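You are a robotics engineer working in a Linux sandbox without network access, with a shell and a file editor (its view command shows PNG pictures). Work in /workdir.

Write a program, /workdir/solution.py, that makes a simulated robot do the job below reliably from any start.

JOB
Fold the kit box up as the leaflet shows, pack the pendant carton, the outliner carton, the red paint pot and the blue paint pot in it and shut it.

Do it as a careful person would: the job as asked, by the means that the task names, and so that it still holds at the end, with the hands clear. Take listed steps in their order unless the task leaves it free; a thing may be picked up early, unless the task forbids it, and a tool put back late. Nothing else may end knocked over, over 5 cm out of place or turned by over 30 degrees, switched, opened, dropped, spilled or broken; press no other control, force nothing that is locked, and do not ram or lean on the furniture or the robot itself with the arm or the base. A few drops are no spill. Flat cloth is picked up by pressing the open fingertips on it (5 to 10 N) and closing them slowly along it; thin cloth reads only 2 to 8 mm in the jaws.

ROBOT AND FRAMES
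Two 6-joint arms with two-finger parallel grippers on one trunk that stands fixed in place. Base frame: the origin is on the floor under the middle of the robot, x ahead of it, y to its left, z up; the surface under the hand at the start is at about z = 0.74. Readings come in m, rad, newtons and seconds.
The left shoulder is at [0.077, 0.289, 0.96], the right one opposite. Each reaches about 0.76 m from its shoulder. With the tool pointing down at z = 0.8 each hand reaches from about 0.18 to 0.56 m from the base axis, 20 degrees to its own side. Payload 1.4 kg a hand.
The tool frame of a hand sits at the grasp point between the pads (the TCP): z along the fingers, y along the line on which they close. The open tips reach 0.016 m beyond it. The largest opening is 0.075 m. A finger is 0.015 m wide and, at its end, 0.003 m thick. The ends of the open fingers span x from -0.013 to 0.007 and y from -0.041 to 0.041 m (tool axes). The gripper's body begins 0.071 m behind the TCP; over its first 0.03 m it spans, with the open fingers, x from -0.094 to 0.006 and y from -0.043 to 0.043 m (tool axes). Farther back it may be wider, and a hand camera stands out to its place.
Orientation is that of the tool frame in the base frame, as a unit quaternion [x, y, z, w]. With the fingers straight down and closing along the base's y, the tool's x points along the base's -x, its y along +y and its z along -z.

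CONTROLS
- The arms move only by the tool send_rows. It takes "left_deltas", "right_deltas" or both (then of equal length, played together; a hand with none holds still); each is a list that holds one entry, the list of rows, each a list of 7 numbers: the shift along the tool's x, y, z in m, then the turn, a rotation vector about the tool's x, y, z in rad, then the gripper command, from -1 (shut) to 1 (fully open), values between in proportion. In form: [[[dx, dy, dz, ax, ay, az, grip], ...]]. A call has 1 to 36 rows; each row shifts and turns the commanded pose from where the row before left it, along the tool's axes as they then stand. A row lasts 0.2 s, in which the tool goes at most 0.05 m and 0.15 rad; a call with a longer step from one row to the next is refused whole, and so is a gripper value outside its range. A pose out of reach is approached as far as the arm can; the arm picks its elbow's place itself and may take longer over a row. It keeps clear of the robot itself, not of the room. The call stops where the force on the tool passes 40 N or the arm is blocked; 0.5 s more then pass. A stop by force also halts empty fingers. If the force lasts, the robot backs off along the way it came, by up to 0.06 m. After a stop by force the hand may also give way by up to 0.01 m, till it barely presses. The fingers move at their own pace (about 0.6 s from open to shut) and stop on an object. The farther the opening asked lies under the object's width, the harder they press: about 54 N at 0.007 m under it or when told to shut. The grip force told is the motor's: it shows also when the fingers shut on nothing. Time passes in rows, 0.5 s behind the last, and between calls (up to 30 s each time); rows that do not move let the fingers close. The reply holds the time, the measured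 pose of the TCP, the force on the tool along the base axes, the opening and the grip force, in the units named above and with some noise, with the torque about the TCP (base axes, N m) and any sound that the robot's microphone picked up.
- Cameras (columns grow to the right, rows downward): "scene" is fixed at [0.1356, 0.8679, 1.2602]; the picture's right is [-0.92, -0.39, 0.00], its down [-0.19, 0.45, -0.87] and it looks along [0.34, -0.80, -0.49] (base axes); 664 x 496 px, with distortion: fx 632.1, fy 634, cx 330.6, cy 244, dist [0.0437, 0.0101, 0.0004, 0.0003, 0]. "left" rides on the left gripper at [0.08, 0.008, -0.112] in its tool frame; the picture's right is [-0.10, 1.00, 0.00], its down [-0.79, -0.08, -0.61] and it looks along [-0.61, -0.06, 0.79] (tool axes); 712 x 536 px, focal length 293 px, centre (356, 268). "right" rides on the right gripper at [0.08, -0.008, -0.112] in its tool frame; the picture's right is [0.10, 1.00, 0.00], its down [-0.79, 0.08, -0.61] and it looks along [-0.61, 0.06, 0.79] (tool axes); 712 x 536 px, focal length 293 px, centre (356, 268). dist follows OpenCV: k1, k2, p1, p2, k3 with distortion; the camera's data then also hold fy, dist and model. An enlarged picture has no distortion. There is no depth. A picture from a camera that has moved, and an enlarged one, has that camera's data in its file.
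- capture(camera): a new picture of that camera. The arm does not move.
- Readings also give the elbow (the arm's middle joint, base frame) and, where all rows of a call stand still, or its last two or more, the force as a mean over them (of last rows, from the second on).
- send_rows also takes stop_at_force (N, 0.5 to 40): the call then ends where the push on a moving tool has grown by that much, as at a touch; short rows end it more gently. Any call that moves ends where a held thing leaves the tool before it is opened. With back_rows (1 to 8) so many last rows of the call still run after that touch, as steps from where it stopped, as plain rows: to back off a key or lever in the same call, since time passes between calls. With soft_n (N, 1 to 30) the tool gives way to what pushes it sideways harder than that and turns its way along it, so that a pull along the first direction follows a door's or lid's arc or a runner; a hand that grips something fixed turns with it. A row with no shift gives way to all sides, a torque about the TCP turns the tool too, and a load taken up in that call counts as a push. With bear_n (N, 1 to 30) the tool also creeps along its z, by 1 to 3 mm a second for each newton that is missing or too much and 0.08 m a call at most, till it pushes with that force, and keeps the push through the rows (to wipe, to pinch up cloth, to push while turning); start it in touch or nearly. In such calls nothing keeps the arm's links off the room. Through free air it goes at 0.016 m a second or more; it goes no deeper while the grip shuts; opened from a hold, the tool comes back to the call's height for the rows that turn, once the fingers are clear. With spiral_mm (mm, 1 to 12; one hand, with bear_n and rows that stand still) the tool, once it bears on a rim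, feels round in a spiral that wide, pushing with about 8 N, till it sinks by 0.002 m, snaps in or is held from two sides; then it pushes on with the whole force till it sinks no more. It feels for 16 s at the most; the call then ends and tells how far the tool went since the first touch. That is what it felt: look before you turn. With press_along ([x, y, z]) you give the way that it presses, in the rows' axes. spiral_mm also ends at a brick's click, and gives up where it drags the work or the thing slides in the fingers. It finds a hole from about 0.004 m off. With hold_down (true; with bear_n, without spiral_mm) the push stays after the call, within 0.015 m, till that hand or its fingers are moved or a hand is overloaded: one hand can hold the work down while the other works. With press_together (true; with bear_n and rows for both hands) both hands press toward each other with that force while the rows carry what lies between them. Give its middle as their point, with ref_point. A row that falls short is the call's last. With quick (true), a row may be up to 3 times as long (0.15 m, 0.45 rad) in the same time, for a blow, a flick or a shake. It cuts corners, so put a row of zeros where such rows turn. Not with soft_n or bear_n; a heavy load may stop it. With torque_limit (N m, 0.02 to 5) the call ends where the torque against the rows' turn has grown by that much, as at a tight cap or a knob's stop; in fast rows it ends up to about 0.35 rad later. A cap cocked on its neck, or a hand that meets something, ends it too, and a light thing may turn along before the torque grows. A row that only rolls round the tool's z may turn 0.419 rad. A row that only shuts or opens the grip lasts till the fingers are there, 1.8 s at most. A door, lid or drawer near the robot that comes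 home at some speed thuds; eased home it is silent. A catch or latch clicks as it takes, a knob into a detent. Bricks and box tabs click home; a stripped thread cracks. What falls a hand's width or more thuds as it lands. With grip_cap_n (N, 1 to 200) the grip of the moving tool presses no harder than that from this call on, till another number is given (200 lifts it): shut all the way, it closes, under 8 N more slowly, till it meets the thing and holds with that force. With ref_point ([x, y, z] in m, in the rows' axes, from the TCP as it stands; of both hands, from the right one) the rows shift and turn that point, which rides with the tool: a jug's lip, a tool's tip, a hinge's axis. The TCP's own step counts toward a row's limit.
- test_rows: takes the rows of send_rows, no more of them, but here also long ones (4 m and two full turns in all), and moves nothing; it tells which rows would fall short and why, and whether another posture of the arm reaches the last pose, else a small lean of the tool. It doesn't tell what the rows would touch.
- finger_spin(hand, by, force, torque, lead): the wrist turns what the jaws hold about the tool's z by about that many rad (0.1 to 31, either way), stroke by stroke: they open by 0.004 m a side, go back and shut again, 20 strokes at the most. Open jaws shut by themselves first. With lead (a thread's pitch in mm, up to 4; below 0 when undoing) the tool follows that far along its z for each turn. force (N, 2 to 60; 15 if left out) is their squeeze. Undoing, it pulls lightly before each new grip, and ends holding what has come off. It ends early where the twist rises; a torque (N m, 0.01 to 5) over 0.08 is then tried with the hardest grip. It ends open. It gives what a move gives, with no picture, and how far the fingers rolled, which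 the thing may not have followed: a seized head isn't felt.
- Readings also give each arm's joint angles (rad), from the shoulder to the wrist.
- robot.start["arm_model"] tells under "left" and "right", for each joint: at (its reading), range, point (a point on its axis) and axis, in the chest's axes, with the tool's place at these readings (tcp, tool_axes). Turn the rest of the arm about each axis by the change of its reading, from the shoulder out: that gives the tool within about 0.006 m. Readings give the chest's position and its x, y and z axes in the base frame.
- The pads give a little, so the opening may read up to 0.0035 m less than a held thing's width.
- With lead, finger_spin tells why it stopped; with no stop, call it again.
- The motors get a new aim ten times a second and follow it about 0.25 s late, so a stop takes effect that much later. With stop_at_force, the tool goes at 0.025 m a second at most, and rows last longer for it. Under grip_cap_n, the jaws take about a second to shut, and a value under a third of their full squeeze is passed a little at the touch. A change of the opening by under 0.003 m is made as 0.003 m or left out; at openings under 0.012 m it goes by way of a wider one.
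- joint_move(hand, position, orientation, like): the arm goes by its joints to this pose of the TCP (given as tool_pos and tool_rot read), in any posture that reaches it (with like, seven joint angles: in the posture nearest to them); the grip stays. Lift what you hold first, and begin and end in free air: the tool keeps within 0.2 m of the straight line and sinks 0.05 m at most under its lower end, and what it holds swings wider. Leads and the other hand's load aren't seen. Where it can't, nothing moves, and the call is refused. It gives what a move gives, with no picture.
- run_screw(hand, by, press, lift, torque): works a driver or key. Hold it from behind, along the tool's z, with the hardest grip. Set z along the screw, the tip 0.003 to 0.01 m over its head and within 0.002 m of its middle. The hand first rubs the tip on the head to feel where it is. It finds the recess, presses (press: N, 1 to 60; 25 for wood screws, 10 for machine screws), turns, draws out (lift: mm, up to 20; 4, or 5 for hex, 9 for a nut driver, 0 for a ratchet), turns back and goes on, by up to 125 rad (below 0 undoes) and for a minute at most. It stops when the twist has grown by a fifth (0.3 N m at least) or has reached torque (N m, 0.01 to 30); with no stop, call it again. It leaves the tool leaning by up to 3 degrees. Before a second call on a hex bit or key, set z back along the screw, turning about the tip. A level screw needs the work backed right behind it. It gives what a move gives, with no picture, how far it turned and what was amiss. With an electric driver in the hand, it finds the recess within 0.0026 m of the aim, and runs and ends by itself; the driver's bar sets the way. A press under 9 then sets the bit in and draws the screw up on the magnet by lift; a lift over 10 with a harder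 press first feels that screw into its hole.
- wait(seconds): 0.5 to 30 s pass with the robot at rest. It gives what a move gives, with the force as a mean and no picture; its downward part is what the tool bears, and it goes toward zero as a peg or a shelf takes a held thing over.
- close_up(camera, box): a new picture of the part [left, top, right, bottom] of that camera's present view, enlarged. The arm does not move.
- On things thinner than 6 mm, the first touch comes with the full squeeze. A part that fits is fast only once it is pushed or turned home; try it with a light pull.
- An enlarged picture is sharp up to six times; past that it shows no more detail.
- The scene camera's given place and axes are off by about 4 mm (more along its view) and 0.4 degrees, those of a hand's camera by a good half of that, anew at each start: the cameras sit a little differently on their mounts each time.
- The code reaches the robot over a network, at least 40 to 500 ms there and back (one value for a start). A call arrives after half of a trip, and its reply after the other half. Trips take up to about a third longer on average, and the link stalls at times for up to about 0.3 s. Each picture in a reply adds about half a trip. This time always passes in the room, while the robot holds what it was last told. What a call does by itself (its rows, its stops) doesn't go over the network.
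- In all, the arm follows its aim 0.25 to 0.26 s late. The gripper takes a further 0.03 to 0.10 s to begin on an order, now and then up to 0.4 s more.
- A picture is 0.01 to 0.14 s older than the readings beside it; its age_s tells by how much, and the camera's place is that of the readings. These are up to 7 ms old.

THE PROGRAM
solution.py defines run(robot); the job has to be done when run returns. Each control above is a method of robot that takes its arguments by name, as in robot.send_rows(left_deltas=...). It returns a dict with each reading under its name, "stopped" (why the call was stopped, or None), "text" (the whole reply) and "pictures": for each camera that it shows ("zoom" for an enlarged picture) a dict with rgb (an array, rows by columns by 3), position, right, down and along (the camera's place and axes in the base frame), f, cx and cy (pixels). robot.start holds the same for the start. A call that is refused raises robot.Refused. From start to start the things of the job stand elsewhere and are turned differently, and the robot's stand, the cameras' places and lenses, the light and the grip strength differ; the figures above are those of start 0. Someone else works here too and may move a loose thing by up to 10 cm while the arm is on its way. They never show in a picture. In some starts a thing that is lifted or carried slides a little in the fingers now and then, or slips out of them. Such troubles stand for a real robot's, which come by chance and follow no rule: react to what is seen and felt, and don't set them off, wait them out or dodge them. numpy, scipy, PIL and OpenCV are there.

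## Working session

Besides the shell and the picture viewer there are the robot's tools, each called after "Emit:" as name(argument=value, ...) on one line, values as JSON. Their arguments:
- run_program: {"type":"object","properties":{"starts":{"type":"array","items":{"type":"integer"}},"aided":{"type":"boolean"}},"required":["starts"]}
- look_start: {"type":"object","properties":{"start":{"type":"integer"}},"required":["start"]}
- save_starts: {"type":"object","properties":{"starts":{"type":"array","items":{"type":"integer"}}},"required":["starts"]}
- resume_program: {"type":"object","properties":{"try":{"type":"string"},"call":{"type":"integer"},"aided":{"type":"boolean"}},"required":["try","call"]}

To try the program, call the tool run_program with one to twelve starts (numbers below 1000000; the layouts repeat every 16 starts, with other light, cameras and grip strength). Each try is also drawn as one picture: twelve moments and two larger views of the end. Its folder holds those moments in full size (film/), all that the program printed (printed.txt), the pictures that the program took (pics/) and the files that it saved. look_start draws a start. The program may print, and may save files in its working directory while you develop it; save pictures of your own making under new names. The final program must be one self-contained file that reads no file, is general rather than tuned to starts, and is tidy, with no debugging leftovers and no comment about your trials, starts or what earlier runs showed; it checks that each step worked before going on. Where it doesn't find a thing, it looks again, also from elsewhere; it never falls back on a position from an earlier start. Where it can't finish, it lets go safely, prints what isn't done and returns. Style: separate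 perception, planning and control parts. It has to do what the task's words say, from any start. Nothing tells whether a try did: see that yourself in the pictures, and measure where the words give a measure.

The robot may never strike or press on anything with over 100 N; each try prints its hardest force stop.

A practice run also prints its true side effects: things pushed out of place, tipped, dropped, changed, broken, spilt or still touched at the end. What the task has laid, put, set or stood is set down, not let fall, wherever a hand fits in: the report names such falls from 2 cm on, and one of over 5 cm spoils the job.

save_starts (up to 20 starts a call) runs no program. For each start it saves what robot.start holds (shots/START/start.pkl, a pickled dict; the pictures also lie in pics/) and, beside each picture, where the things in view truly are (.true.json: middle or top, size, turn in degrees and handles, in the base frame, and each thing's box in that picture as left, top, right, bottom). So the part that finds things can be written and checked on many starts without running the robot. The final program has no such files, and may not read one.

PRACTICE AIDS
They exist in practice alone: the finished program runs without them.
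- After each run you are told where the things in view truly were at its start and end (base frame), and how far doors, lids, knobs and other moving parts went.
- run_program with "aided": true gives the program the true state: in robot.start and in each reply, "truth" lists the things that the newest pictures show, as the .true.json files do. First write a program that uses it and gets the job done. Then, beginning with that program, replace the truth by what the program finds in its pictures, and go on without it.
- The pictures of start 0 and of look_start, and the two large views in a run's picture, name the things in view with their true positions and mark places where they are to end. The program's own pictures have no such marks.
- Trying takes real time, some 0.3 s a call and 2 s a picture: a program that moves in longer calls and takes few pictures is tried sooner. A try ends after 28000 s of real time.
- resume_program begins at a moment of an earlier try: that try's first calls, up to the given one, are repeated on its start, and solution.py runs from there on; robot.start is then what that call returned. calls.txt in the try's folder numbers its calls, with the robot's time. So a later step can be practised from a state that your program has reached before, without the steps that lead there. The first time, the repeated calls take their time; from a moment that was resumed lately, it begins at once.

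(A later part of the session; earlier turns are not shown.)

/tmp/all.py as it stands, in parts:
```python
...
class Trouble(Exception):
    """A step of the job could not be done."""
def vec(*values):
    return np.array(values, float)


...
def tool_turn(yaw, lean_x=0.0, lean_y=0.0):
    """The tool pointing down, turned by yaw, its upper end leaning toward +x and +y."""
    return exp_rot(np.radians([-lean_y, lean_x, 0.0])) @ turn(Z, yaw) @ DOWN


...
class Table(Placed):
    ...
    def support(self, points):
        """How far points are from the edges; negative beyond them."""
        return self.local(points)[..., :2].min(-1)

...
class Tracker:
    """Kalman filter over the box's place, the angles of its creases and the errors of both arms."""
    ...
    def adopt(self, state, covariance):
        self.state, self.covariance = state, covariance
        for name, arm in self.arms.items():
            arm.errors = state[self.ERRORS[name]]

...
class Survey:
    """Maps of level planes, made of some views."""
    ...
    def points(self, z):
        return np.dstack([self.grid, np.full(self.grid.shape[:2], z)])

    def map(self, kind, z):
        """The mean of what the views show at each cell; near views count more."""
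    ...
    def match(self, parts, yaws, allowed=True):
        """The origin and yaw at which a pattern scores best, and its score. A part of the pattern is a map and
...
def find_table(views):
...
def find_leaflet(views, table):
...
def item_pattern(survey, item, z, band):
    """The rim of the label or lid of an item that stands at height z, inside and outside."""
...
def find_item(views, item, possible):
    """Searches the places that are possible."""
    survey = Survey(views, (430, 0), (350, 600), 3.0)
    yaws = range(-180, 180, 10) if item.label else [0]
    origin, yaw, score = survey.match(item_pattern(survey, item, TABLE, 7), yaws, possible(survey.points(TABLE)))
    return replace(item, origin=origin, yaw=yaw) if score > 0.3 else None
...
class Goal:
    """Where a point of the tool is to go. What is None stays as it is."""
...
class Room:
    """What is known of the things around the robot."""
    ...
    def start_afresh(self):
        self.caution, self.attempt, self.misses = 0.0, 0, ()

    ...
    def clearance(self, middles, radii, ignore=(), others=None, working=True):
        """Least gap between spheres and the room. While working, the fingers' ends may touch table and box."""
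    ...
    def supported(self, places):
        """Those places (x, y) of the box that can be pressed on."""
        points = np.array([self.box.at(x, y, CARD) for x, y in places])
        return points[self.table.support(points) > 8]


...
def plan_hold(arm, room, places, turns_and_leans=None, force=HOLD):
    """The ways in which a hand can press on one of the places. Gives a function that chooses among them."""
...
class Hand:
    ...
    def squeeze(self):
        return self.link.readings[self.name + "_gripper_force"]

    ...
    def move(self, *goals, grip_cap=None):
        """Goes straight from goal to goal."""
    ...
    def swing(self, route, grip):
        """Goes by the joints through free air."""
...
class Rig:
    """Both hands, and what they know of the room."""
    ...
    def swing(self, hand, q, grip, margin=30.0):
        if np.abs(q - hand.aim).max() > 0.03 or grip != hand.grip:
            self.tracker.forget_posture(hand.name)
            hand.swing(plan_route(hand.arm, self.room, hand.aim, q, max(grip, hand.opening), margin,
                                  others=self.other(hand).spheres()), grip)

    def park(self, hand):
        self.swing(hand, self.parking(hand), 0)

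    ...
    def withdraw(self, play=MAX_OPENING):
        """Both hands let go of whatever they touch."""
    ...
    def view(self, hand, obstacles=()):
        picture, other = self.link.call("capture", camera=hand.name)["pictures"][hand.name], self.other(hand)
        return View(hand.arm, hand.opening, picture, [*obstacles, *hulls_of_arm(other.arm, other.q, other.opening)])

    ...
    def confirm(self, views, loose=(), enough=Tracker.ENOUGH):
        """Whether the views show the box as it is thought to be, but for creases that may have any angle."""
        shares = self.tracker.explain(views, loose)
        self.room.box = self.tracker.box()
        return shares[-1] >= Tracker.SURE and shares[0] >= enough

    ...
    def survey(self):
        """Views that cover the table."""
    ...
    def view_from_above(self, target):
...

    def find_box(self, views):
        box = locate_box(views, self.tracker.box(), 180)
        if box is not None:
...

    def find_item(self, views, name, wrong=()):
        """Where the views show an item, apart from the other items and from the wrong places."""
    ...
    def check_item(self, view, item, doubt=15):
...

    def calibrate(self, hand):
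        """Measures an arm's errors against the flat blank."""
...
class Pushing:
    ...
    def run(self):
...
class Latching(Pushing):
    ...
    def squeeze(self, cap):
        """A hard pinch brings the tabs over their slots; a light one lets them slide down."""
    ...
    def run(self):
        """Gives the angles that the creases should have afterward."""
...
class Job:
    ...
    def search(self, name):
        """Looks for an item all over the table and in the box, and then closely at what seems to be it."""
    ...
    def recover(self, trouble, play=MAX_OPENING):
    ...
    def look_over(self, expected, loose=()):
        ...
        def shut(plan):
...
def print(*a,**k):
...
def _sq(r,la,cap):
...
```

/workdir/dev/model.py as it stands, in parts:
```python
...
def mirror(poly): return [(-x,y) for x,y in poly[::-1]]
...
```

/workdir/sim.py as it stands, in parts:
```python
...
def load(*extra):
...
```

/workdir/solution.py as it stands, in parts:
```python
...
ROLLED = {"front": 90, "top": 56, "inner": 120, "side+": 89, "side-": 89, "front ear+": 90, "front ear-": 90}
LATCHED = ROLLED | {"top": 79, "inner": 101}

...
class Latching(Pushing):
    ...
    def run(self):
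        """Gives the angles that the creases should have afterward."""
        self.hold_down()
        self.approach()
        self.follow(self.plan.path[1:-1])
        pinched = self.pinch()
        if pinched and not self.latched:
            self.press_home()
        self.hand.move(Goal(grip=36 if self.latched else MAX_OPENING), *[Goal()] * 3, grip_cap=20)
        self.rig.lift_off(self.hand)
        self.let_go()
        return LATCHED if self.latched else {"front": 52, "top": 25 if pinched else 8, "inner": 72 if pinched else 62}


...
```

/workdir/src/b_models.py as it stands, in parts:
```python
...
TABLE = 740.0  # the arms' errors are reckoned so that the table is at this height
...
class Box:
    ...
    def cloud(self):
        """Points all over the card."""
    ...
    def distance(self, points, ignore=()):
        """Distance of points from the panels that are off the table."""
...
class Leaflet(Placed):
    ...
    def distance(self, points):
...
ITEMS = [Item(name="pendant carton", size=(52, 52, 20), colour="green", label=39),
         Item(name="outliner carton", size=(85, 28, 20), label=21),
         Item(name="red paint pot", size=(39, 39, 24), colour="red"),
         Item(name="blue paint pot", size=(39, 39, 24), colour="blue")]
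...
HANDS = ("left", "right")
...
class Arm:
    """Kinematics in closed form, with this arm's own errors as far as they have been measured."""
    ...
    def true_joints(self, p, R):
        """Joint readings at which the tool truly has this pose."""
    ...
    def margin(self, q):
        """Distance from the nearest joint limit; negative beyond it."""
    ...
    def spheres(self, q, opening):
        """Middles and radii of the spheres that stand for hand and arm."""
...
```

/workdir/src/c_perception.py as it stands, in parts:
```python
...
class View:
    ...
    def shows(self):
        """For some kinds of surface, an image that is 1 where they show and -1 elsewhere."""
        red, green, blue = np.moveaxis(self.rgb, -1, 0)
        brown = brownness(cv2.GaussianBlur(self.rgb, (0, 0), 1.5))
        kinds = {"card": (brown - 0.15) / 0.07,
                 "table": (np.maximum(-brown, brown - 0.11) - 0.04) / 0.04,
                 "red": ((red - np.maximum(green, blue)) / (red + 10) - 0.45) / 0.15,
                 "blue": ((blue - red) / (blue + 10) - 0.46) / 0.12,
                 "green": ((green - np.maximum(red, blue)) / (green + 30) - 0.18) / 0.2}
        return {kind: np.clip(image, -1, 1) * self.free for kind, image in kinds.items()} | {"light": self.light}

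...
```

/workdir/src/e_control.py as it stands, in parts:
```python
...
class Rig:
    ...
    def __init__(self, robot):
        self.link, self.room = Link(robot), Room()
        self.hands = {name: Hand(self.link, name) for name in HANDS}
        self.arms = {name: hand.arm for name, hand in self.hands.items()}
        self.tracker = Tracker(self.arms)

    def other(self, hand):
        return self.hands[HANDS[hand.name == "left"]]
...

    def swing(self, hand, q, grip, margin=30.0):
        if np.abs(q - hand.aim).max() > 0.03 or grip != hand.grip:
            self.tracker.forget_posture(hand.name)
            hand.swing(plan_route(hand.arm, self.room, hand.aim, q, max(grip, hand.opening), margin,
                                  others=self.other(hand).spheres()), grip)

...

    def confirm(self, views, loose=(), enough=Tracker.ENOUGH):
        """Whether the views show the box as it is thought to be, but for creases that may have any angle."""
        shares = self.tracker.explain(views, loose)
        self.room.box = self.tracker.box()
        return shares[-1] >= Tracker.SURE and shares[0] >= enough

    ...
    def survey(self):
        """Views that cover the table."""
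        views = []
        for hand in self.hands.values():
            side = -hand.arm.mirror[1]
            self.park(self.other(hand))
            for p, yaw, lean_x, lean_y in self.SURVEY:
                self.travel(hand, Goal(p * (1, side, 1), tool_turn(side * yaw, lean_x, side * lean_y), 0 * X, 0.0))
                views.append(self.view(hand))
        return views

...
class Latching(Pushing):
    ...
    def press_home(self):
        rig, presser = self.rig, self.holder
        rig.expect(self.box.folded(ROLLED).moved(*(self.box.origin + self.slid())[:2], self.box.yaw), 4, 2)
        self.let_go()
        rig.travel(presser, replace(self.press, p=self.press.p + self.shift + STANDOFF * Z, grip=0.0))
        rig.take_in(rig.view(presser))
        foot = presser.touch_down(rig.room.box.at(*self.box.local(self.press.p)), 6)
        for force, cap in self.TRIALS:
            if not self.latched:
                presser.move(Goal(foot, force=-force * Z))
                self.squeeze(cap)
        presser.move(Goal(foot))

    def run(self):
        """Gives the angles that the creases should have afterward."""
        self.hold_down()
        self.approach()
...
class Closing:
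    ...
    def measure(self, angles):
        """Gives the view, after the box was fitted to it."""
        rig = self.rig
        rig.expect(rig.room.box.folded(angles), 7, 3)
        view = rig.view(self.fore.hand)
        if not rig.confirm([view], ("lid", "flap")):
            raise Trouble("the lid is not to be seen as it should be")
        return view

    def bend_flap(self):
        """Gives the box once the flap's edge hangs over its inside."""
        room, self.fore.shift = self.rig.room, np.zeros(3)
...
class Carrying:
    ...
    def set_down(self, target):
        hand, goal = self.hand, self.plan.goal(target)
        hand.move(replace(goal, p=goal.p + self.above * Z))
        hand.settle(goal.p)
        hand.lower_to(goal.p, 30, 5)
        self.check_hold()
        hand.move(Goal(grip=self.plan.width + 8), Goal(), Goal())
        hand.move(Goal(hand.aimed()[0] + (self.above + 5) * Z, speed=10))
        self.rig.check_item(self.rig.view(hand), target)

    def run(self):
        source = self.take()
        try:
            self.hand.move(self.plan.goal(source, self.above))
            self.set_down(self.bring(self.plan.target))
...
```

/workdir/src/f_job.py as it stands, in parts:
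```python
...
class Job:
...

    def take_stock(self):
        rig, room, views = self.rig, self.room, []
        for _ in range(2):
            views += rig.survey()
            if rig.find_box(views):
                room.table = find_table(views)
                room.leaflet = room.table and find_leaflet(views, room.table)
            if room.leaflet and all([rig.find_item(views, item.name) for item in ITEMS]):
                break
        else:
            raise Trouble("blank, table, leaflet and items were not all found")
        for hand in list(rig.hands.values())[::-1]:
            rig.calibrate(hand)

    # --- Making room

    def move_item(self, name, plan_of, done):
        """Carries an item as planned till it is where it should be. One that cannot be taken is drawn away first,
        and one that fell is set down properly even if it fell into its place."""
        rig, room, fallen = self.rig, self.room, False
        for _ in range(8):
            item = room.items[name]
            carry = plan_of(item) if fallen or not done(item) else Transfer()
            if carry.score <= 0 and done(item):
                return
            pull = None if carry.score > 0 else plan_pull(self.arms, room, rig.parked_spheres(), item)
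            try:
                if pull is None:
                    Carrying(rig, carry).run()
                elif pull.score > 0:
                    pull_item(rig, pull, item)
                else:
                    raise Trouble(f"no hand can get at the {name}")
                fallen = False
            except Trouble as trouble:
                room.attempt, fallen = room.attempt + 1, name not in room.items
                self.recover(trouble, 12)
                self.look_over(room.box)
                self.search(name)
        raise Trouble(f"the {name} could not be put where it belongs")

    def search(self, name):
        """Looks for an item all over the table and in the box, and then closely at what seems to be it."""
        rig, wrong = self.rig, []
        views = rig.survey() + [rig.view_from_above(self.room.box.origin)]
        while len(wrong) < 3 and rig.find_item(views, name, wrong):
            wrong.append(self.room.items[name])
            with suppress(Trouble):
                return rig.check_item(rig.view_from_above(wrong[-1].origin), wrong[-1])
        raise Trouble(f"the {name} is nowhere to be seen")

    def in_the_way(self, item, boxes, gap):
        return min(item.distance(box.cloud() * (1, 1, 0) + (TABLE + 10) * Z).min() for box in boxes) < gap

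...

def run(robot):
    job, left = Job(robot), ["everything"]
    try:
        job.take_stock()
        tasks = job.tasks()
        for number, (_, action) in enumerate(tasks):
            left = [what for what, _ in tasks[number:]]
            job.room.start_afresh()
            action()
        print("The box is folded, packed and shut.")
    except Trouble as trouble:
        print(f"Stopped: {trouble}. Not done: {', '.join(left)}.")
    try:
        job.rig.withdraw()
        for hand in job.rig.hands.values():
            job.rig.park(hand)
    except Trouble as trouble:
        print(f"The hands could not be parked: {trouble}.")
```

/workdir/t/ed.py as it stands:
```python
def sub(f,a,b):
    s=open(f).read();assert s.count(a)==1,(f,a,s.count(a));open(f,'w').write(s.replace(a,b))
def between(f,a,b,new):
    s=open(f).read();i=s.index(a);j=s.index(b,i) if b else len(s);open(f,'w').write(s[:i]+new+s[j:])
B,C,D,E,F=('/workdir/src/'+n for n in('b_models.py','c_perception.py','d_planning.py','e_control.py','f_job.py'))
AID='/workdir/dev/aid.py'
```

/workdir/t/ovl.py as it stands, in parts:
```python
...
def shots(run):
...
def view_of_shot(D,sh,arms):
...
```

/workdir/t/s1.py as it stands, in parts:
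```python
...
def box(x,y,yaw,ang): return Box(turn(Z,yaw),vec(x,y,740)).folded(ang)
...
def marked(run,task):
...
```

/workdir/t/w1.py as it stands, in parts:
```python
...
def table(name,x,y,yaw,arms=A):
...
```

```bash
cd /workdir/t; cat > e65.py <<'E'
from ed import *
sub(F,"""        return min(item.distance(box.cloud() * (1, 1, 0) + (TABLE + 10) * Z).min() for box in boxes) < gap""",
"""        return any(item.distance(box.cloud() * (1, 1, 0) + (TABLE + 10) * Z).min() < gap for box in boxes)""")
between(F,"    def take_stock(self):","    # --- Making room",'''    def find_everything(self, views):
        rig, room = self.rig, self.room
        if rig.find_box(views):
            room.table = find_table(views)
            room.leaflet = room.table and find_leaflet(views, room.table)
        return room.leaflet and all([rig.find_item(views, item.name) for item in ITEMS])

    def take_stock(self):
        rig, views = self.rig, []
        for _ in range(3):
            try:
                views += rig.survey()
                if self.find_everything(views):
                    for hand in list(rig.hands.values())[::-1]:
                        rig.calibrate(hand)
                    return
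            except Trouble as trouble:
                self.recover(trouble)
        raise Trouble("blank, table, leaflet and items were not all found")

''')
sub(F,"""            item = room.items[name]
            carry =""","""            item = room.items.get(name) or self.search(name)
            carry =""")
sub(F,"""                room.attempt, fallen = room.attempt + 1, name not in room.items
                self.recover(trouble, 12)
                self.look_over(room.box)
                self.search(name)
""","""                room.attempt, fallen = room.attempt + 1, name not in room.items
                self.recover(trouble, 12)
                self.look_over(room.box)
                room.items.pop(name, None)
""")
sub(F,"""        rig, wrong = self.rig, []
        views = rig.survey() + [rig.view_from_above(self.room.box.origin)]
        while len(wrong) < 3 and rig.find_item(views, name, wrong):
            wrong.append(self.room.items[name])
            with suppress(Trouble):
                return rig.check_item(rig.view_from_above(wrong[-1].origin), wrong[-1])
        raise""","""        rig = self.rig
        for _ in range(2):
            views, wrong = rig.survey() + [rig.view_from_above(self.room.box.origin)], []
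            while len(wrong) < 3 and rig.find_item(views, name, wrong):
                wrong.append(self.room.items[name])
                with suppress(Trouble):
                    return rig.check_item(rig.view_from_above(wrong[-1].origin), wrong[-1])
        self.room.items.pop(name, None)
        raise""")
between(F,"def run(robot):",None,'''def run(robot):
    job, left = Job(robot), ["everything"]
    try:
        job.take_stock()
        tasks = job.tasks()
        for number, (_, action) in enumerate(tasks):
            left = [what for what, _ in tasks[number:]]
            job.room.start_afresh()
            action()
        print("The box is folded, packed and shut.")
    except Exception as trouble:
        print(f"Stopped: {trouble}. Not done: {', '.join(left)}.")
    try:
        job.rig.withdraw()
        for hand in job.rig.hands.values():
            job.rig.park(hand)
    except Trouble as trouble:
        print(f"The hands could not be parked: {trouble}.")
''')
sub(C,"/ (red + 10) - 0.45) / 0.15","/ (red + 10) - 0.38) / 0.1")
sub(E,"""        self.rig.check_item(self.rig.view(hand), target)

""","""        try:
            self.rig.check_item(self.rig.view(hand), target)
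        except Trouble:
            self.rig.check_item(self.rig.view_from_above(target.origin), target)

""")
sub(E,"""    def confirm(self, views, loose=(), enough=Tracker.ENOUGH):""","""    def confirm(self, views, loose=(), enough=Tracker.ENOUGH, sure=Tracker.SURE):""")
sub(E,"shares[-1] >= Tracker.SURE and","shares[-1] >= sure and")
sub(E,"""rig.confirm([view], ("lid", "flap")):""","""rig.confirm([view], ("lid", "flap"), sure=0.7):""")
sub(E,"""    def swing(self, hand, q, grip, margin=30.0):
""","""    def swing(self, hand, q, grip, margin=30.0):
        if hand.arm.margin(q) < -0.06:
            raise Trouble(f"the {hand.name} hand cannot reach where it has to go")
""")
sub(E,"""        \"\"\"Views that cover the table.\"\"\"
        views = []
""","""        \"\"\"Views that cover the table, each time from other places.\"\"\"
        views, shift = [], next(self.survey_shifts)
""")
sub(E,"Goal(p * (1, side, 1), tool_turn","Goal((p + shift) * (1, side, 1), tool_turn")
sub(E,"""        self.tracker = Tracker(self.arms)
""","""        self.tracker = Tracker(self.arms)
        self.survey_shifts = itertools.cycle([vec(0, 0, 0), vec(20, 35, -15), vec(-10, -30, -10)])
""")
sub(E,"""                self.squeeze(cap)
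        presser.move(Goal(foot))
""","""                self.squeeze(cap)
        if self.latched:
            presser.move(Goal(foot, force=-28 * Z))
            self.squeeze(6)
        presser.move(Goal(foot))
""")
E
python3 e65.py; cd ..; sed -n 200,374p src/b_models.py | grep -n "def margin" -A5; sed -n 200,235p src/b_models.py; ./mk.sh ''; cat > t/sv.py <<'E'
from s1 import *
import glob
for s in (0,5,9,13):
    st=pickle.load(open(f'/workdir/shots/{s}/start.pkl','rb'))
    for h in HANDS:
        a=Arm(h,st);side=-a.mirror[1]
        for shift in [vec(0, 0, 0), vec(20, 35, -15), vec(-10, -30, -10)]:
            out=[]
            for p,yaw,lx,ly in Rig.SURVEY:
                q=a.true_joints((p+shift)*(1,side,1),tool_turn(side*yaw,lx,side*ly));out.append('%.2f/%.0f'%(a.margin(q),Room().clearance(*a.spheres(q,0),working=False)))
            print(s,h,shift,*out)
arms,room,D=marked('064_start30','latching')
print(plan_hold(arms['left'],room,np.zeros((0,3)))(np.zeros((1,4)),1))
print(room.supported([(0,0)]).shape)
room.table.origin=room.table.origin+(900,0,0)
print(room.supported([(0,0)]).shape)
for f in (plan_raise,plan_latch,plan_lift_lid,plan_shut,partial(plan_ear,name='back ear+')): print(f(arms,room).score)
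E
cd t; python3 sv.py
```

```text
156:    def margin(self, q):
157-        """Distance from the nearest joint limit; negative beyond it."""
158-        return np.nan_to_num(np.minimum(q - self.limits[0], self.limits[1] - q), nan=-9.0).min(-1)
159-
160-    def spheres(self, q, opening):
161-        """Middles and radii of the spheres that stand for hand and arm."""

    def distance(self, points):
        local, (length, width, height) = self.local(points), self.size
        if not self.label:
            local = np.stack([np.linalg.norm(local[..., :2], axis=-1), 0 * local[..., 1], local[..., 2]], -1)
        return block_distance(local, vec(-length / 2, -width / 2, 0), vec(length / 2, width / 2, height))


ITEMS = [Item(name="pendant carton", size=(52, 52, 20), colour="green", label=39),
         Item(name="outliner carton", size=(85, 28, 20), label=21),
         Item(name="red paint pot", size=(39, 39, 24), colour="red"),
         Item(name="blue paint pot", size=(39, 39, 24), colour="blue")]


# ======================================================================================
# Model of an arm
# ======================================================================================

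HANDS = ("left", "right")
MOVING_JOINTS = [0, 1, 3, 4, 5, 6]  # the third of the seven readings never changes
STIFFNESS = vec(80, 80, 80, 10, 10, 10) * 1e3  # N mm / rad
DEAD_BAND = vec(0.007, 0.018, 0.013, 0.012, 0.011, 0.013)  # lag that the joints' friction causes
GIVE = vec(0.8, 0.8, 0.9, 7, 7, 5) * 1e-6  # rad / N mm that the motors do not read
MAX_OPENING = 75.0
TIP = vec(0, 0, 15.5)  # end of the shut fingers in the tool frame


def fingertip(side, opening, edge=0.0):
    """End of the pad of one finger (side +1 or -1) in the tool frame."""
    return TIP + vec(edge, side * opening / 2, 0)


def hand_spheres(opening):
    """Spheres (x, y, z, radius) in the tool frame that stand for the hand, the fingers' ends first."""
    spheres = []
    for height, thickness, back, count in ((1, 3, -6, 2), (12, 4.5, -17, 3), (25, 6, -30, 4), (42, 12, -50, 5),
0 left [0. 0. 0.] 0.22/158 0.34/158 0.25/138 0.27/121
0 left [ 20.  35. -15.] 0.30/160 0.41/157 0.35/149 0.33/130
0 left [-10. -30. -10.] 0.24/150 0.36/158 0.26/141 0.31/126
0 right [0. 0. 0.] 0.22/158 0.34/158 0.25/138 0.27/121
0 right [ 20.  35. -15.] 0.30/160 0.41/157 0.35/149 0.33/130
0 right [-10. -30. -10.] 0.24/150 0.36/158 0.26/141 0.31/126
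5 left [0. 0. 0.] 0.22/158 0.34/158 0.25/138 0.27/121
5 left [ 20.  35. -15.] 0.30/160 0.41/157 0.35/149 0.33/130
5 left [-10. -30. -10.] 0.24/150 0.36/158 0.26/141 0.31/126
5 right [0. 0. 0.] 0.22/158 0.34/158 0.25/138 0.27/121
5 right [ 20.  35. -15.] 0.30/160 0.41/157 0.35/149 0.33/130
5 right [-10. -30. -10.] 0.24/150 0.36/158 0.26/141 0.31/126
9 left [0. 0. 0.] 0.22/158 0.34/158 0.25/138 0.27/121
9 left [ 20.  35. -15.] 0.30/160 0.41/157 0.35/149 0.33/130
9 left [-10. -30. -10.] 0.24/150 0.36/158 0.26/141 0.31/126
9 right [0. 0. 0.] 0.22/158 0.34/158 0.25/138 0.27/121
9 right [ 20.  35. -15.] 0.30/160 0.41/157 0.35/149 0.33/130
9 right [-10. -30. -10.] 0.24/150 0.36/158 0.26/141 0.31/126
13 left [0. 0. 0.] 0.22/158 0.34/158 0.25/138 0.27/121
13 left [ 20.  35. -15.] 0.30/160 0.41/157 0.35/149 0.33/130
13 left [-10. -30. -10.] 0.24/150 0.36/158 0.26/141 0.31/126
13 right [0. 0. 0.] 0.22/158 0.34/158 0.25/138 0.27/121
13 right [ 20.  35. -15.] 0.30/160 0.41/157 0.35/149 0.33/130
13 right [-10. -30. -10.] 0.24/150 0.36/158 0.26/141 0.31/126
(Goal(p=None, R=None, tip=None, grip=None, force=array([0., 0., 0.]), speed=25.0, dwell=0.0), -inf)
(1, 3)
(0, 3)
-inf
-inf
-inf
-0.33135931409986596
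-inf
```

```bash
cd /workdir; cat t/ovl.py | head -40; ./mk.sh 'VERB={"latching"};UNTIL="lifting the wing"' 064_start30 latching
```

```text
import sys;sys.path.insert(0,'/workdir/t')
from s1 import *
import types;G["SPY"]=types.SimpleNamespace(shots=[],things={},fresh={})
def shots(run):
    D=pickle.load(open(f'/workdir/runs/{run}/data.pkl','rb'));return D
def view_of_shot(D,sh,arms):
    pic=dict(sh['pic']);pic['rgb']=cv2.imdecode(pic['rgb'],1);h=sh['cam'];o=HANDS[h=='left']
    return View(arms[h],sh['ws'][h],pic,hulls_of_arm(arms[o],sh['q'][o],sh['ws'][o]))
def draw(view,T,state,extra=None):
    im=np.ascontiguousarray(view.rgb[...,::-1]) if hasattr(view,'rgb') else None
    return im
if __name__=='__main__':
    out=[]
    for run in sys.argv[1:]:
        D=shots(run);S=[s for s in D['shots'] if 'shutting' in s['step'] and 'scan' in s][:2]
        for i,s in enumerate(S):
            cv2.imwrite(f'/tmp/{run}_{i}.png',cv2.imdecode(s['pic']['rgb'],1)[...,::-1]);out.append(f'/tmp/{run}_{i}.png')
    print(*out)resume 064_start30 latching the front wall call 481
```

Emit:
resume_program(try="064_start30", call=481, aided=true)

```text
start 30: the program ran to its end; ended at 1571 s after 78 calls; force stops 0; side effects: none; picture: runs/065_start30/film.png
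truly, at the start (base frame, m): kit box middle [0.343, 0.113, 0.741], turned -29.0 degrees; pendant carton middle [0.319, -0.325, 0.75], turned 14.0 degrees; kit box inside top [0.344, 0.114, 0.743], turned -29.0 degrees; outliner carton middle [0.483, -0.174, 0.75], turned 30.0 degrees; red paint pot middle [0.24, -0.16, 0.752], turned -21.0 degrees; blue paint pot middle [0.243, -0.253, 0.752], turned -8.0 degrees; kit box front wall middle [0.29, 0.018, 0.741], turned to -0.0 degrees (shut 90.0, open 0.0); kit box wall top middle [0.275, -0.008, 0.741], turned to -0.0 degrees (shut 90.0, open 0.0); kit box inner wall middle [0.261, -0.034, 0.741], turned to -0.0 degrees (shut 90.0, open 0.0); kit box left front ear middle [0.2, 0.069, 0.741], turned to -0.0 degrees (shut 90.0, open 0.0); kit box right front ear middle [0.38, -0.031, 0.741], turned to -0.0 degrees (shut 90.0, open 0.0); kit box left side middle [0.253, 0.163, 0.741], turned to -0.0 degrees (shut 90.0, open 0.0); kit box right side middle [0.433, 0.062, 0.741], turned to -0.0 degrees (shut 90.0, open 0.0); kit box back wall middle [0.396, 0.207, 0.741], turned to -0.0 degrees (shut 90.0, open 0.0); kit box left back ear middle [0.306, 0.257, 0.741], turned to 0.0 degrees (shut 90.0, open 0.0); kit box right back ear middle [0.485, 0.156, 0.741], turned to 0.0 degrees (shut 90.0, open 0.0)
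truly, at the end (base frame, m): kit box middle [0.369, 0.122, 0.742], turned 14.0 degrees; pendant carton middle [0.319, -0.325, 0.75], turned 14.0 degrees; kit box inside top [0.369, 0.124, 0.743], turned 14.0 degrees; outliner carton middle [0.483, -0.174, 0.75], turned 30.0 degrees; red paint pot middle [0.24, -0.16, 0.752], turned -21.0 degrees; blue paint pot middle [0.243, -0.253, 0.752], turned -8.0 degrees; kit box lid middle [0.317, 0.327, 0.741], turned to 0.1 degrees (shut 90.0, open 0.0); kit box left lid wing middle [0.227, 0.308, 0.742], turned to 0.1 degrees (shut 90.0, open 0.0); kit box lid flap middle [0.293, 0.422, 0.742], turned to 0.0 degrees (shut 90.0, open 0.0); kit box left back ear middle [0.304, 0.187, 0.769], turned to 89.2 degrees (shut 90.0, open 0.0); kit box right lid wing middle [0.406, 0.353, 0.742], turned to 0.1 degrees (shut 90.0, open 0.0); kit box back wall middle [0.343, 0.227, 0.742], turned to -0.2 degrees (shut 90.0, open 0.0); kit box right back ear middle [0.396, 0.21, 0.769], turned to 89.9 degrees (shut 90.0, open 0.0); kit box left side middle [0.295, 0.103, 0.768], turned to 88.8 degrees (shut 90.0, open 0.0); kit box right side middle [0.444, 0.141, 0.768], turned to 88.8 degrees (shut 90.0, open 0.0); kit box wall top middle [0.389, 0.046, 0.795], turned to 79.4 degrees (shut 90.0, open 0.0)
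truly, parts that move: kit box front wall turns from 90 (shut) to 0 (open) degrees: -0 at the start, -0.3 to 91.3 on the way, 89.6 at the end; kit box wall top turns from 90 (shut) to 0 (open) degrees: -0 at the start, -0.3 to 80.4 on the way, 79.4 at the end; kit box inner wall turns from 90 (shut) to 0 (open) degrees: -0 at the start, -0.1 to 123.8 on the way, 99.7 at the end; kit box left front ear turns from 90 (shut) to 0 (open) degrees: -0 at the start, -1.3 to 155.1 on the way, 89.6 at the end; kit box right front ear turns from 90 (shut) to 0 (open) degrees: -0 at the start, -7.3 to 146.5 on the way, 89.6 at the end; kit box left side turns from 90 (shut) to 0 (open) degrees: -0 at the start, -0 to 135 on the way, 88.8 at the end; kit box right side turns from 90 (shut) to 0 (open) degrees: -0 at the start, -0 to 138.2 on the way, 88.8 at the end; kit box back wall turns from 90 (shut) to 0 (open) degrees: -0 at the start, -1.5 to 1.7 on the way, -0.2 at the end
```

```bash
cd /workdir/t; cat > red.py <<'E'
from ovl import *
import glob,os
def one(d):
    run=os.path.basename(d);D=shots(run);arms={h:Arm(h,D['start']) for h in HANDS};T=Tracker(arms)
    views=[view_of_shot(D,s,arms) for s in D['shots'][:8]]
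    S=list(D['marks'].values())[0];T.adopt(*S['tracker']);_,room,_=marked(run,S['task'])
    out=[]
    for name in('red paint pot',):
        item=[i for i in ITEMS if i.name==name][0]
        sv=Survey(views,(430,0),(350,600),3.0);P=sv.points(TABLE);ok=(room.table.support(P)>-12)&(room.leaflet.distance(P)>10)
        o,_,sc=sv.match(item_pattern(sv,item,TABLE,7),[0],ok);far=np.linalg.norm(sv.grid-o[:2],axis=-1)>40
        o2,_,sc2=sv.match(item_pattern(sv,item,TABLE,7),[0],ok&far)
        out.append('%s %.2f next %.2f'%(np.round(o[:2]-room.items[name].origin[:2]),sc,sc2))
    return run+' '+' '.join(out)
if __name__=='__main__':
    with Pool(2) as p:
        for r in p.map(one,sorted(glob.glob('/workdir/runs/06[34]_*'))): print(r)
E
python3 red.py
```

```text
063_start10 [0. 3.] 0.71 next 0.18
063_start16 [0. 3.] 0.62 next 0.18
063_start18 [-3.  0.] 0.83 next 0.27
063_start19 [0. 0.] 0.75 next 0.28
063_start20 [ 0. -3.] 0.84 next 0.20
063_start21 [0. 0.] 0.78 next 0.20
063_start22 [-3.  0.] 0.83 next 0.38
063_start23 [-3.  0.] 0.87 next 0.18
063_start24 [-3.  0.] 0.78 next 0.20
063_start25 [ 3. -3.] 0.73 next 0.18
063_start26 [-3.  3.] 0.72 next 0.19
063_start27 [3. 0.] 0.59 next 0.20
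064_start28 [-3.  0.] 0.72 next 0.18
064_start29 [0. 0.] 0.65 next 0.25
064_start30 [-3. -3.] 0.89 next 0.18
064_start31 [0. 0.] 0.54 next 0.05
064_start32 [0. 3.] 0.59 next 0.19
064_start33 [0. 3.] 0.83 next 0.20
064_start34 [-3.  0.] 0.81 next 0.28
064_start35 [0. 0.] 0.77 next 0.30
064_start36 [0. 0.] 0.84 next 0.19
064_start37 [-3. -3.] 0.80 next 0.18
064_start38 [-3.  0.] 0.87 next 0.31
064_start40 [-3.  0.] 0.80 next 0.18
```

```bash
cd /workdir; cut -c1-190 runs/065_start30/log.txt
```

```text
== latching the front wall (call 481, t 0, real 0)
  slide left 1.00 [79 45 32] by [-16  98]
  box [370 121] 14 [1 0]  | 96[3] 94 92
  push right 0.94 (10 -17,-23) (10 -17,-23) hold [  0 108] (30 -0,-0)
    [ -46 -151   60] e [-1 -1  2] F [ 0  1 -1] sl [1 0] [-1  0] front=37 inner=48 s+=83 be+=90 s-=80 be-=89 fe-=93
    [ -46 -121   68] e [0 3 2] F [ 0  1 -1] sl [1 0] [-1  0] front=48 inner=56 be+=90 fe+=87 s-=80 be-=89 fe-=93
    [-46 -94  77] e [ 0 -2  0] F [-1  1  0] sl [1 0] [-1  0] front=64 top=4 inner=61 be+=90 fe+=87 s-=80 be-=89 fe-=93
    [-46 -74  78] e [ 1 -3  0] F [ 0  2 -3] sl [1 0] [-1  0] front=78 top=4 inner=61 be+=90 fe+=87 s-=80 be-=89 fe-=93
    [-46 -62  75] e [ 0 -2 -2] F [ 0  2 -3] sl [1 0] [-1  0] front=89 top=5 inner=63 be+=90 fe+=89 s-=80 be-=89 fe-=93
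    [-46 -51  72] e [ 1 -7 -3] F [ 0  3 -4] sl [1 1] [-1  0] front=91 top=8 inner=71 be+=90 fe+=94 s-=80 be-=89 fe-=93
    [-46 -44  62] e [-1 -2 -2] F [ 0  2 -4] sl [1 1] [-1  0] front=91 top=10 inner=87 be+=90 fe+=98 s-=80 be-=89 fe-=96
    [-46 -46  50] e [0 3 8] F [ 1  3 -8] sl [1 1] [-1  1] front=91 top=10 inner=93 be+=90 fe+=96 s-=80 be-=89 fe-=94
    [-46 -54  38] e [ 2 13  7] F [ 1  0 -8] sl [2 1] [-1  1] front=91 top=12 inner=107 be+=90 fe+=91 s-=82 be-=89 fe-=91
    [-46 -65  31] e [ 2 19  9] F [  2  -1 -10] sl [2 1] [-1  1] front=90 top=14 inner=112 be+=90 fe+=90 s-=83 be-=89 fe-=90
    [-46 -78  15] e [ 3 12 20] F [ 3  1 -9] sl [3 0] [-1  1] front=90 top=18 inner=116 be+=90 fe+=90 s-=84 be-=89 fe-=90
    cap 8 w9.4 S11 pin [-40 -78  27] [ 3  1 -4] oth [  0.1 109.5   3.4] -26 [  0   0 -25] [  0   1 -23] lag 44 box [-1  1] front=90 top=57 inner=121 s-=88
    cap pinched w9.4 S11 pin [-40 -78  27] [ 3  1 -4] oth [  0.1 109.5   3.4] -26 [  0   0 -25] [  0   1 -23] lag 44 box [-1  1] front=90 top=57 inner=121 s-=88
    press (70 10,-0)
    cap 8 w9.0 S8 pin [-39 -78  27] [ 3  1 -4] oth [ 57.7 -72.7  59.9] -22 [  0   0 -21] [  2  -2 -18] lag 73 box [-1  1] front=90 top=63 inner=117 s+=88 s-=88
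SOUND 544 click, click
    cap 8 w9.2 S10 pin [-39 -78  24] [ 2  2 -4] oth [ 57.2 -71.2  57.9] -28 [  0   1 -27] [  0   0 -24] lag 91 box [-1  1] front=90 top=80 inner=100 s+=89 s-=89
    cap 6 w9.2 S10 pin [-39 -78  24] [ 0 -1 -4] oth [ 57.4 -71.9  58.4] -28 [  0   1 -27] [  1  -1 -24] lag 92 box [-1  1] front=90 top=80 inner=100 s+=89 s-=89
  box [372 122] 14 [3 0] front=90/90 | 94[0] 94[1] 87 88 85 49 62 91 90
== lifting the wing+ (call 558, t 1565, real 82)
end call 559 t 1571
```

```bash
cd /workdir; python3 - <<'E'
import pickle,glob
for d in sorted(glob.glob('runs/06[34]_*')):
    D=pickle.load(open(d+'/data.pkl','rb'));seq=[]
    for s in D['shots']:
        f=s['fresh']
        if 'top' in f and f['top']>60:
            v=round(f['top'])
            if not seq or seq[-1][1]!=v: seq.append((s['step'][:9],v))
    L=open(d+'/log.txt').read()
    pr=[l.strip() for l in L.split('\n') if l.startswith('    press (')]
    print(d[5:],seq[:5],pr)
E
```

```text
063_start10 [('latching ', 60), ('latching ', 79), ('lifting t', 78)] ['press (70 5,-0)']
063_start16 [('latching ', 89), ('lifting t', 88)] ['press (90 10,10)']
063_start18 [('latching ', 79), ('folding t', 78)] ['press (70 5,-5)']
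063_start19 [('latching ', 91), ('lifting t', 90)] ['press (70 10,-0)']
063_start20 [('latching ', 88), ('folding t', 87), ('shutting ', 86)] ['press (60 5,5)']
063_start21 [('latching ', 80), ('lifting t', 79), ('shutting ', 82)] ['press (70 10,-0)']
063_start22 [('latching ', 87), ('lifting t', 86)] ['press (70 5,-0)']
063_start23 [('latching ', 84), ('lifting t', 83), ('shutting ', 82)] ['press (80 10,10)']
063_start24 [] []
063_start25 [('latching ', 60), ('latching ', 80), ('folding t', 79)] ['press (60 10,5)']
063_start26 [('latching ', 60), ('latching ', 79), ('lifting t', 78)] ['press (80 10,5)']
063_start27 [('latching ', 80), ('raising t', 79)] ['press (90 10,10)']
064_start28 [('latching ', 84)] ['press (80 10,10)']
064_start29 [('latching ', 84), ('lifting t', 83), ('shutting ', 82)] ['press (70 10,-0)']
064_start30 [('latching ', 79), ('lifting t', 78), ('shutting ', 77)] ['press (70 10,-0)']
064_start31 [('latching ', 79), ('lifting t', 78)] ['press (80 10,10)']
064_start32 [('latching ', 90), ('lifting t', 89), ('lifting t', 88)] ['press (60 5,5)']
064_start33 [('latching ', 86), ('lifting t', 85)] ['press (60 5,5)']
064_start34 [('latching ', 86), ('lifting t', 85), ('shutting ', 84)] ['press (70 5,-5)']
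064_start35 [('latching ', 87), ('folding t', 86)] ['press (70 10,-0)']
064_start36 [('latching ', 89), ('lifting t', 88), ('shutting ', 87)] ['press (70 5,5)']
064_start37 [('latching ', 60), ('latching ', 78), ('shutting ', 77)] ['press (70 10,-0)']
064_start38 [('latching ', 60), ('latching ', 87), ('lifting t', 86)] ['press (70 10,-0)']
064_start40 [('latching ', 79), ('lifting t', 78)] ['press (-60 10,-5)']
```

```bash
cd /workdir/t; cat > e66.py <<'E'
from ed import *
sub(E,"""            presser.move(Goal(foot, force=-28 * Z))
            self.squeeze(6)
""","""            self.hand.move(Goal(grip=20), Goal(), Goal())
            presser.move(Goal(foot, force=-30 * Z), *[Goal(force=-30 * Z)] * 5)
            _sq(0, self, 'free')
""")
E
python3 e66.py; cd ..; ./mk.sh 'VERB={"latching"};UNTIL="lifting the wing"' 064_start30 latching
```

```text
resume 064_start30 latching the front wall call 481
```

Emit:
resume_program(try="064_start30", call=481, aided=true)

```text
start 30: the program ran to its end; ended at 1580 s after 79 calls; force stops 0; side effects: none; picture: runs/066_start30/film.png
truly, at the start (base frame, m): kit box middle [0.343, 0.113, 0.741], turned -29.0 degrees; pendant carton middle [0.319, -0.325, 0.75], turned 14.0 degrees; kit box inside top [0.344, 0.114, 0.743], turned -29.0 degrees; outliner carton middle [0.483, -0.174, 0.75], turned 30.0 degrees; red paint pot middle [0.24, -0.16, 0.752], turned -21.0 degrees; blue paint pot middle [0.243, -0.253, 0.752], turned -8.0 degrees; kit box front wall middle [0.29, 0.018, 0.741], turned to -0.0 degrees (shut 90.0, open 0.0); kit box wall top middle [0.275, -0.008, 0.741], turned to -0.0 degrees (shut 90.0, open 0.0); kit box inner wall middle [0.261, -0.034, 0.741], turned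 to -0.0 degrees (shut 90.0, open 0.0); kit box left front ear middle [0.2, 0.069, 0.741], turned to -0.0 degrees (shut 90.0, open 0.0); kit box right front ear middle [0.38, -0.031, 0.741], turned to -0.0 degrees (shut 90.0, open 0.0); kit box left side middle [0.253, 0.163, 0.741], turned to -0.0 degrees (shut 90.0, open 0.0); kit box right side middle [0.433, 0.062, 0.741], turned to -0.0 degrees (shut 90.0, open 0.0); kit box back wall middle [0.396, 0.207, 0.741], turned to -0.0 degrees (shut 90.0, open 0.0); kit box left back ear middle [0.306, 0.257, 0.741], turned to 0.0 degrees (shut 90.0, open 0.0); kit box right back ear middle [0.485, 0.156, 0.741], turned to 0.0 degrees (shut 90.0, open 0.0)
truly, at the end (base frame, m): kit box middle [0.369, 0.123, 0.741], turned 14.0 degrees; pendant carton middle [0.319, -0.325, 0.75], turned 14.0 degrees; kit box inside top [0.368, 0.125, 0.743], turned 14.0 degrees; outliner carton middle [0.483, -0.174, 0.75], turned 30.0 degrees; red paint pot middle [0.24, -0.16, 0.752], turned -21.0 degrees; blue paint pot middle [0.243, -0.253, 0.752], turned -8.0 degrees; kit box lid middle [0.318, 0.328, 0.741], turned to 0.0 degrees (shut 90.0, open 0.0); kit box left lid wing middle [0.228, 0.31, 0.742], turned to 0.1 degrees (shut 90.0, open 0.0); kit box lid flap middle [0.295, 0.424, 0.741], turned to -0.0 degrees (shut 90.0, open 0.0); kit box left back ear middle [0.304, 0.188, 0.768], turned to 89.2 degrees (shut 90.0, open 0.0); kit box back wall middle [0.343, 0.228, 0.741], turned to -0.0 degrees (shut 90.0, open 0.0); kit box right lid wing middle [0.407, 0.354, 0.742], turned to 0.1 degrees (shut 90.0, open 0.0); kit box right back ear middle [0.396, 0.211, 0.768], turned to 89.9 degrees (shut 90.0, open 0.0);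 kit box left side middle [0.294, 0.105, 0.768], turned to 89.2 degrees (shut 90.0, open 0.0); kit box right side middle [0.443, 0.142, 0.768], turned to 89.2 degrees (shut 90.0, open 0.0); kit box wall top middle [0.387, 0.047, 0.795], turned to 88.1 degrees (shut 90.0, open 0.0)
truly, parts that move: kit box front wall turns from 90 (shut) to 0 (open) degrees: -0 at the start, -0 to 91 on the way, 89.5 at the end; kit box wall top turns from 90 (shut) to 0 (open) degrees: -0 at the start, -0 to 89.2 on the way, 88.1 at the end; kit box inner wall turns from 90 (shut) to 0 (open) degrees: -0 at the start, -0 to 124 on the way, 91.1 at the end; kit box left front ear turns from 90 (shut) to 0 (open) degrees: -0 at the start, -0 to 93.7 on the way, 89.6 at the end; kit box right front ear turns from 90 (shut) to 0 (open) degrees: -0 at the start, -0 to 95.2 on the way, 89.6 at the end; kit box left side turns from 90 (shut) to 0 (open) degrees: -0 at the start, -0 to 89.2 on the way, 89.2 at the end; kit box right side turns from 90 (shut) to 0 (open) degrees: -0 at the start, -0 to 89.2 on the way, 89.2 at the end; kit box back wall turns from 90 (shut) to 0 (open) degrees: -0 at the start, -0.1 to 0.3 on the way, -0 at the end
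```

```bash
cd /workdir; cut -c1-190 runs/066_start30/log.txt | tail -9
```

```text
    cap pinched w11.5 S4 pin [-41 -76  28] [ 3  3 -5] oth [ -0.5 111.1   3.5] -26 [  0   0 -27] [  0   2 -21] lag 63 box [-2  1] front=90 top=53 inner=121 s-=88
    press (70 10,-0)
    cap 8 w9.2 S5 pin [-41 -77  26] [ 2  3 -4] oth [ 59.  -74.   60.8] -22 [  0   0 -21] [  1   0 -16] lag 65 box [-1  1] front=90 top=68 inner=112 s+=88 s-=88
SOUND 544 click, click
    cap 8 w9.4 S6 pin [-40 -76  25] [ 3  2 -3] oth [ 59.  -74.1  59.3] -28 [  0   0 -27] [  3  -2 -23] lag 86 box [-1  1] front=90 top=81 inner=100 s+=89 s-=89
    cap free w20.5 S0 pin [-40 -75  23] [ 0 -1 -3] oth [ 58.7 -72.9  57.7] -30 [  0   1 -28] [  2  -2 -24] lag 91 box [-1  1] front=90 top=89 inner=91 s+=89 s-=89
  box [371 123] 14 [2 0] front=91/90 top=79/88 inner=101/91 | 92[1] 95[1] 90 91 94
== lifting the wing+ (call 559, t 1572, real 78)
end call 560 t 1579
```

```bash
cd /workdir/t; cat > e67.py <<'E'
from ed import *
sub(E,"""        if self.latched:
            self.hand.move(Goal(grip=20), Goal(), Goal())
            presser.move(Goal(foot, force=-30 * Z), *[Goal(force=-30 * Z)] * 5)
            _sq(0, self, 'free')
""","""        if self.latched:  # out of the pinch, the tabs go all the way down
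            self.hand.move(Goal(grip=20), Goal(), Goal())
            presser.move(*[Goal(foot, force=-30 * Z)] * 6)
""")
sub(E,"        if pinched and not self.latched:\n","        if pinched:\n")
sub(B,'{"top": 79, "inner": 101}','{"top": 86, "inner": 94}')
E
python3 e67.py; cd ..; cat > fin.sh <<'E'
#!/bin/bash
# builds the final solution.py
cd /workdir; python3 - <<'P'
import glob,ast,re,collections
s='\n\n\n'.join(open(f).read().strip('\n') for f in sorted(glob.glob('src/[a-f]_*.py')))+'\n'
open('solution.py','w').write(s);T=ast.parse(s)
words=collections.Counter(re.findall(r'[A-Za-z_]\w*',s))
for n in ast.walk(T):
    names=[n.name] if isinstance(n,(ast.FunctionDef,ast.ClassDef)) else [n.id] if isinstance(n,ast.Name) and isinstance(n.ctx,ast.Store) else [n.attr] if isinstance(n,ast.Attribute) and isinstance(n.ctx,ast.Store) else [a.asname or a.name for a in n.names] if isinstance(n,(ast.Import,ast.ImportFrom)) else [n.arg] if isinstance(n,ast.arg) else []
    for k in names:
        if words[k]<2 and k!='run' and not k.startswith('__'): print('unused',k,n.lineno)
for f in ast.walk(T):
    if isinstance(f,ast.FunctionDef):
        loads={n.id for n in ast.walk(f) if isinstance(n,ast.Name) and isinstance(n.ctx,ast.Load)}
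        for n in ast.walk(f):
            k=n.id if isinstance(n,ast.Name) and isinstance(n.ctx,ast.Store) else n.arg if isinstance(n,ast.arg) else None
            if k and k not in loads and k not in('_','self'): print('unused local',f.name,k,n.lineno)
import builtins
defined={n.id for n in ast.walk(T) if isinstance(n,ast.Name) and isinstance(n.ctx,ast.Store)}|{n.name for n in ast.walk(T) if isinstance(n,(ast.FunctionDef,ast.ClassDef,ast.ExceptHandler))}|{n.arg for n in ast.walk(T) if isinstance(n,ast.arg)}|{(a.asname or a.name) for n in ast.walk(T) if isinstance(n,(ast.Import,ast.ImportFrom)) for a in n.names}|set(dir(builtins))
for n in ast.walk(T):
    if isinstance(n,ast.Name) and n.id not in defined: print('UNDEFINED',n.id,n.lineno)
L=s.split('\n');print(len(L),'lines; longest',max(map(len,L)),'over 130:',sum(len(l)>130 for l in L),'over 120:',sum(len(l)>120 for l in L))
P
E
chmod +x fin.sh; ./fin.sh; grep -n "print(" solution.py; mkdir -p bak/067; cp src/* solution.py bak/067/
```

```text
unused onto_level 501
2841 lines; longest 152 over 130: 13 over 120: 58
2722:        print("Trying again:", trouble)
2832:        print("The box is folded, packed and shut.")
2834:        print(f"Stopped: {trouble}. Not done: {', '.join(left)}.")
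2840:        print(f"The hands could not be parked: {trouble}.")
```

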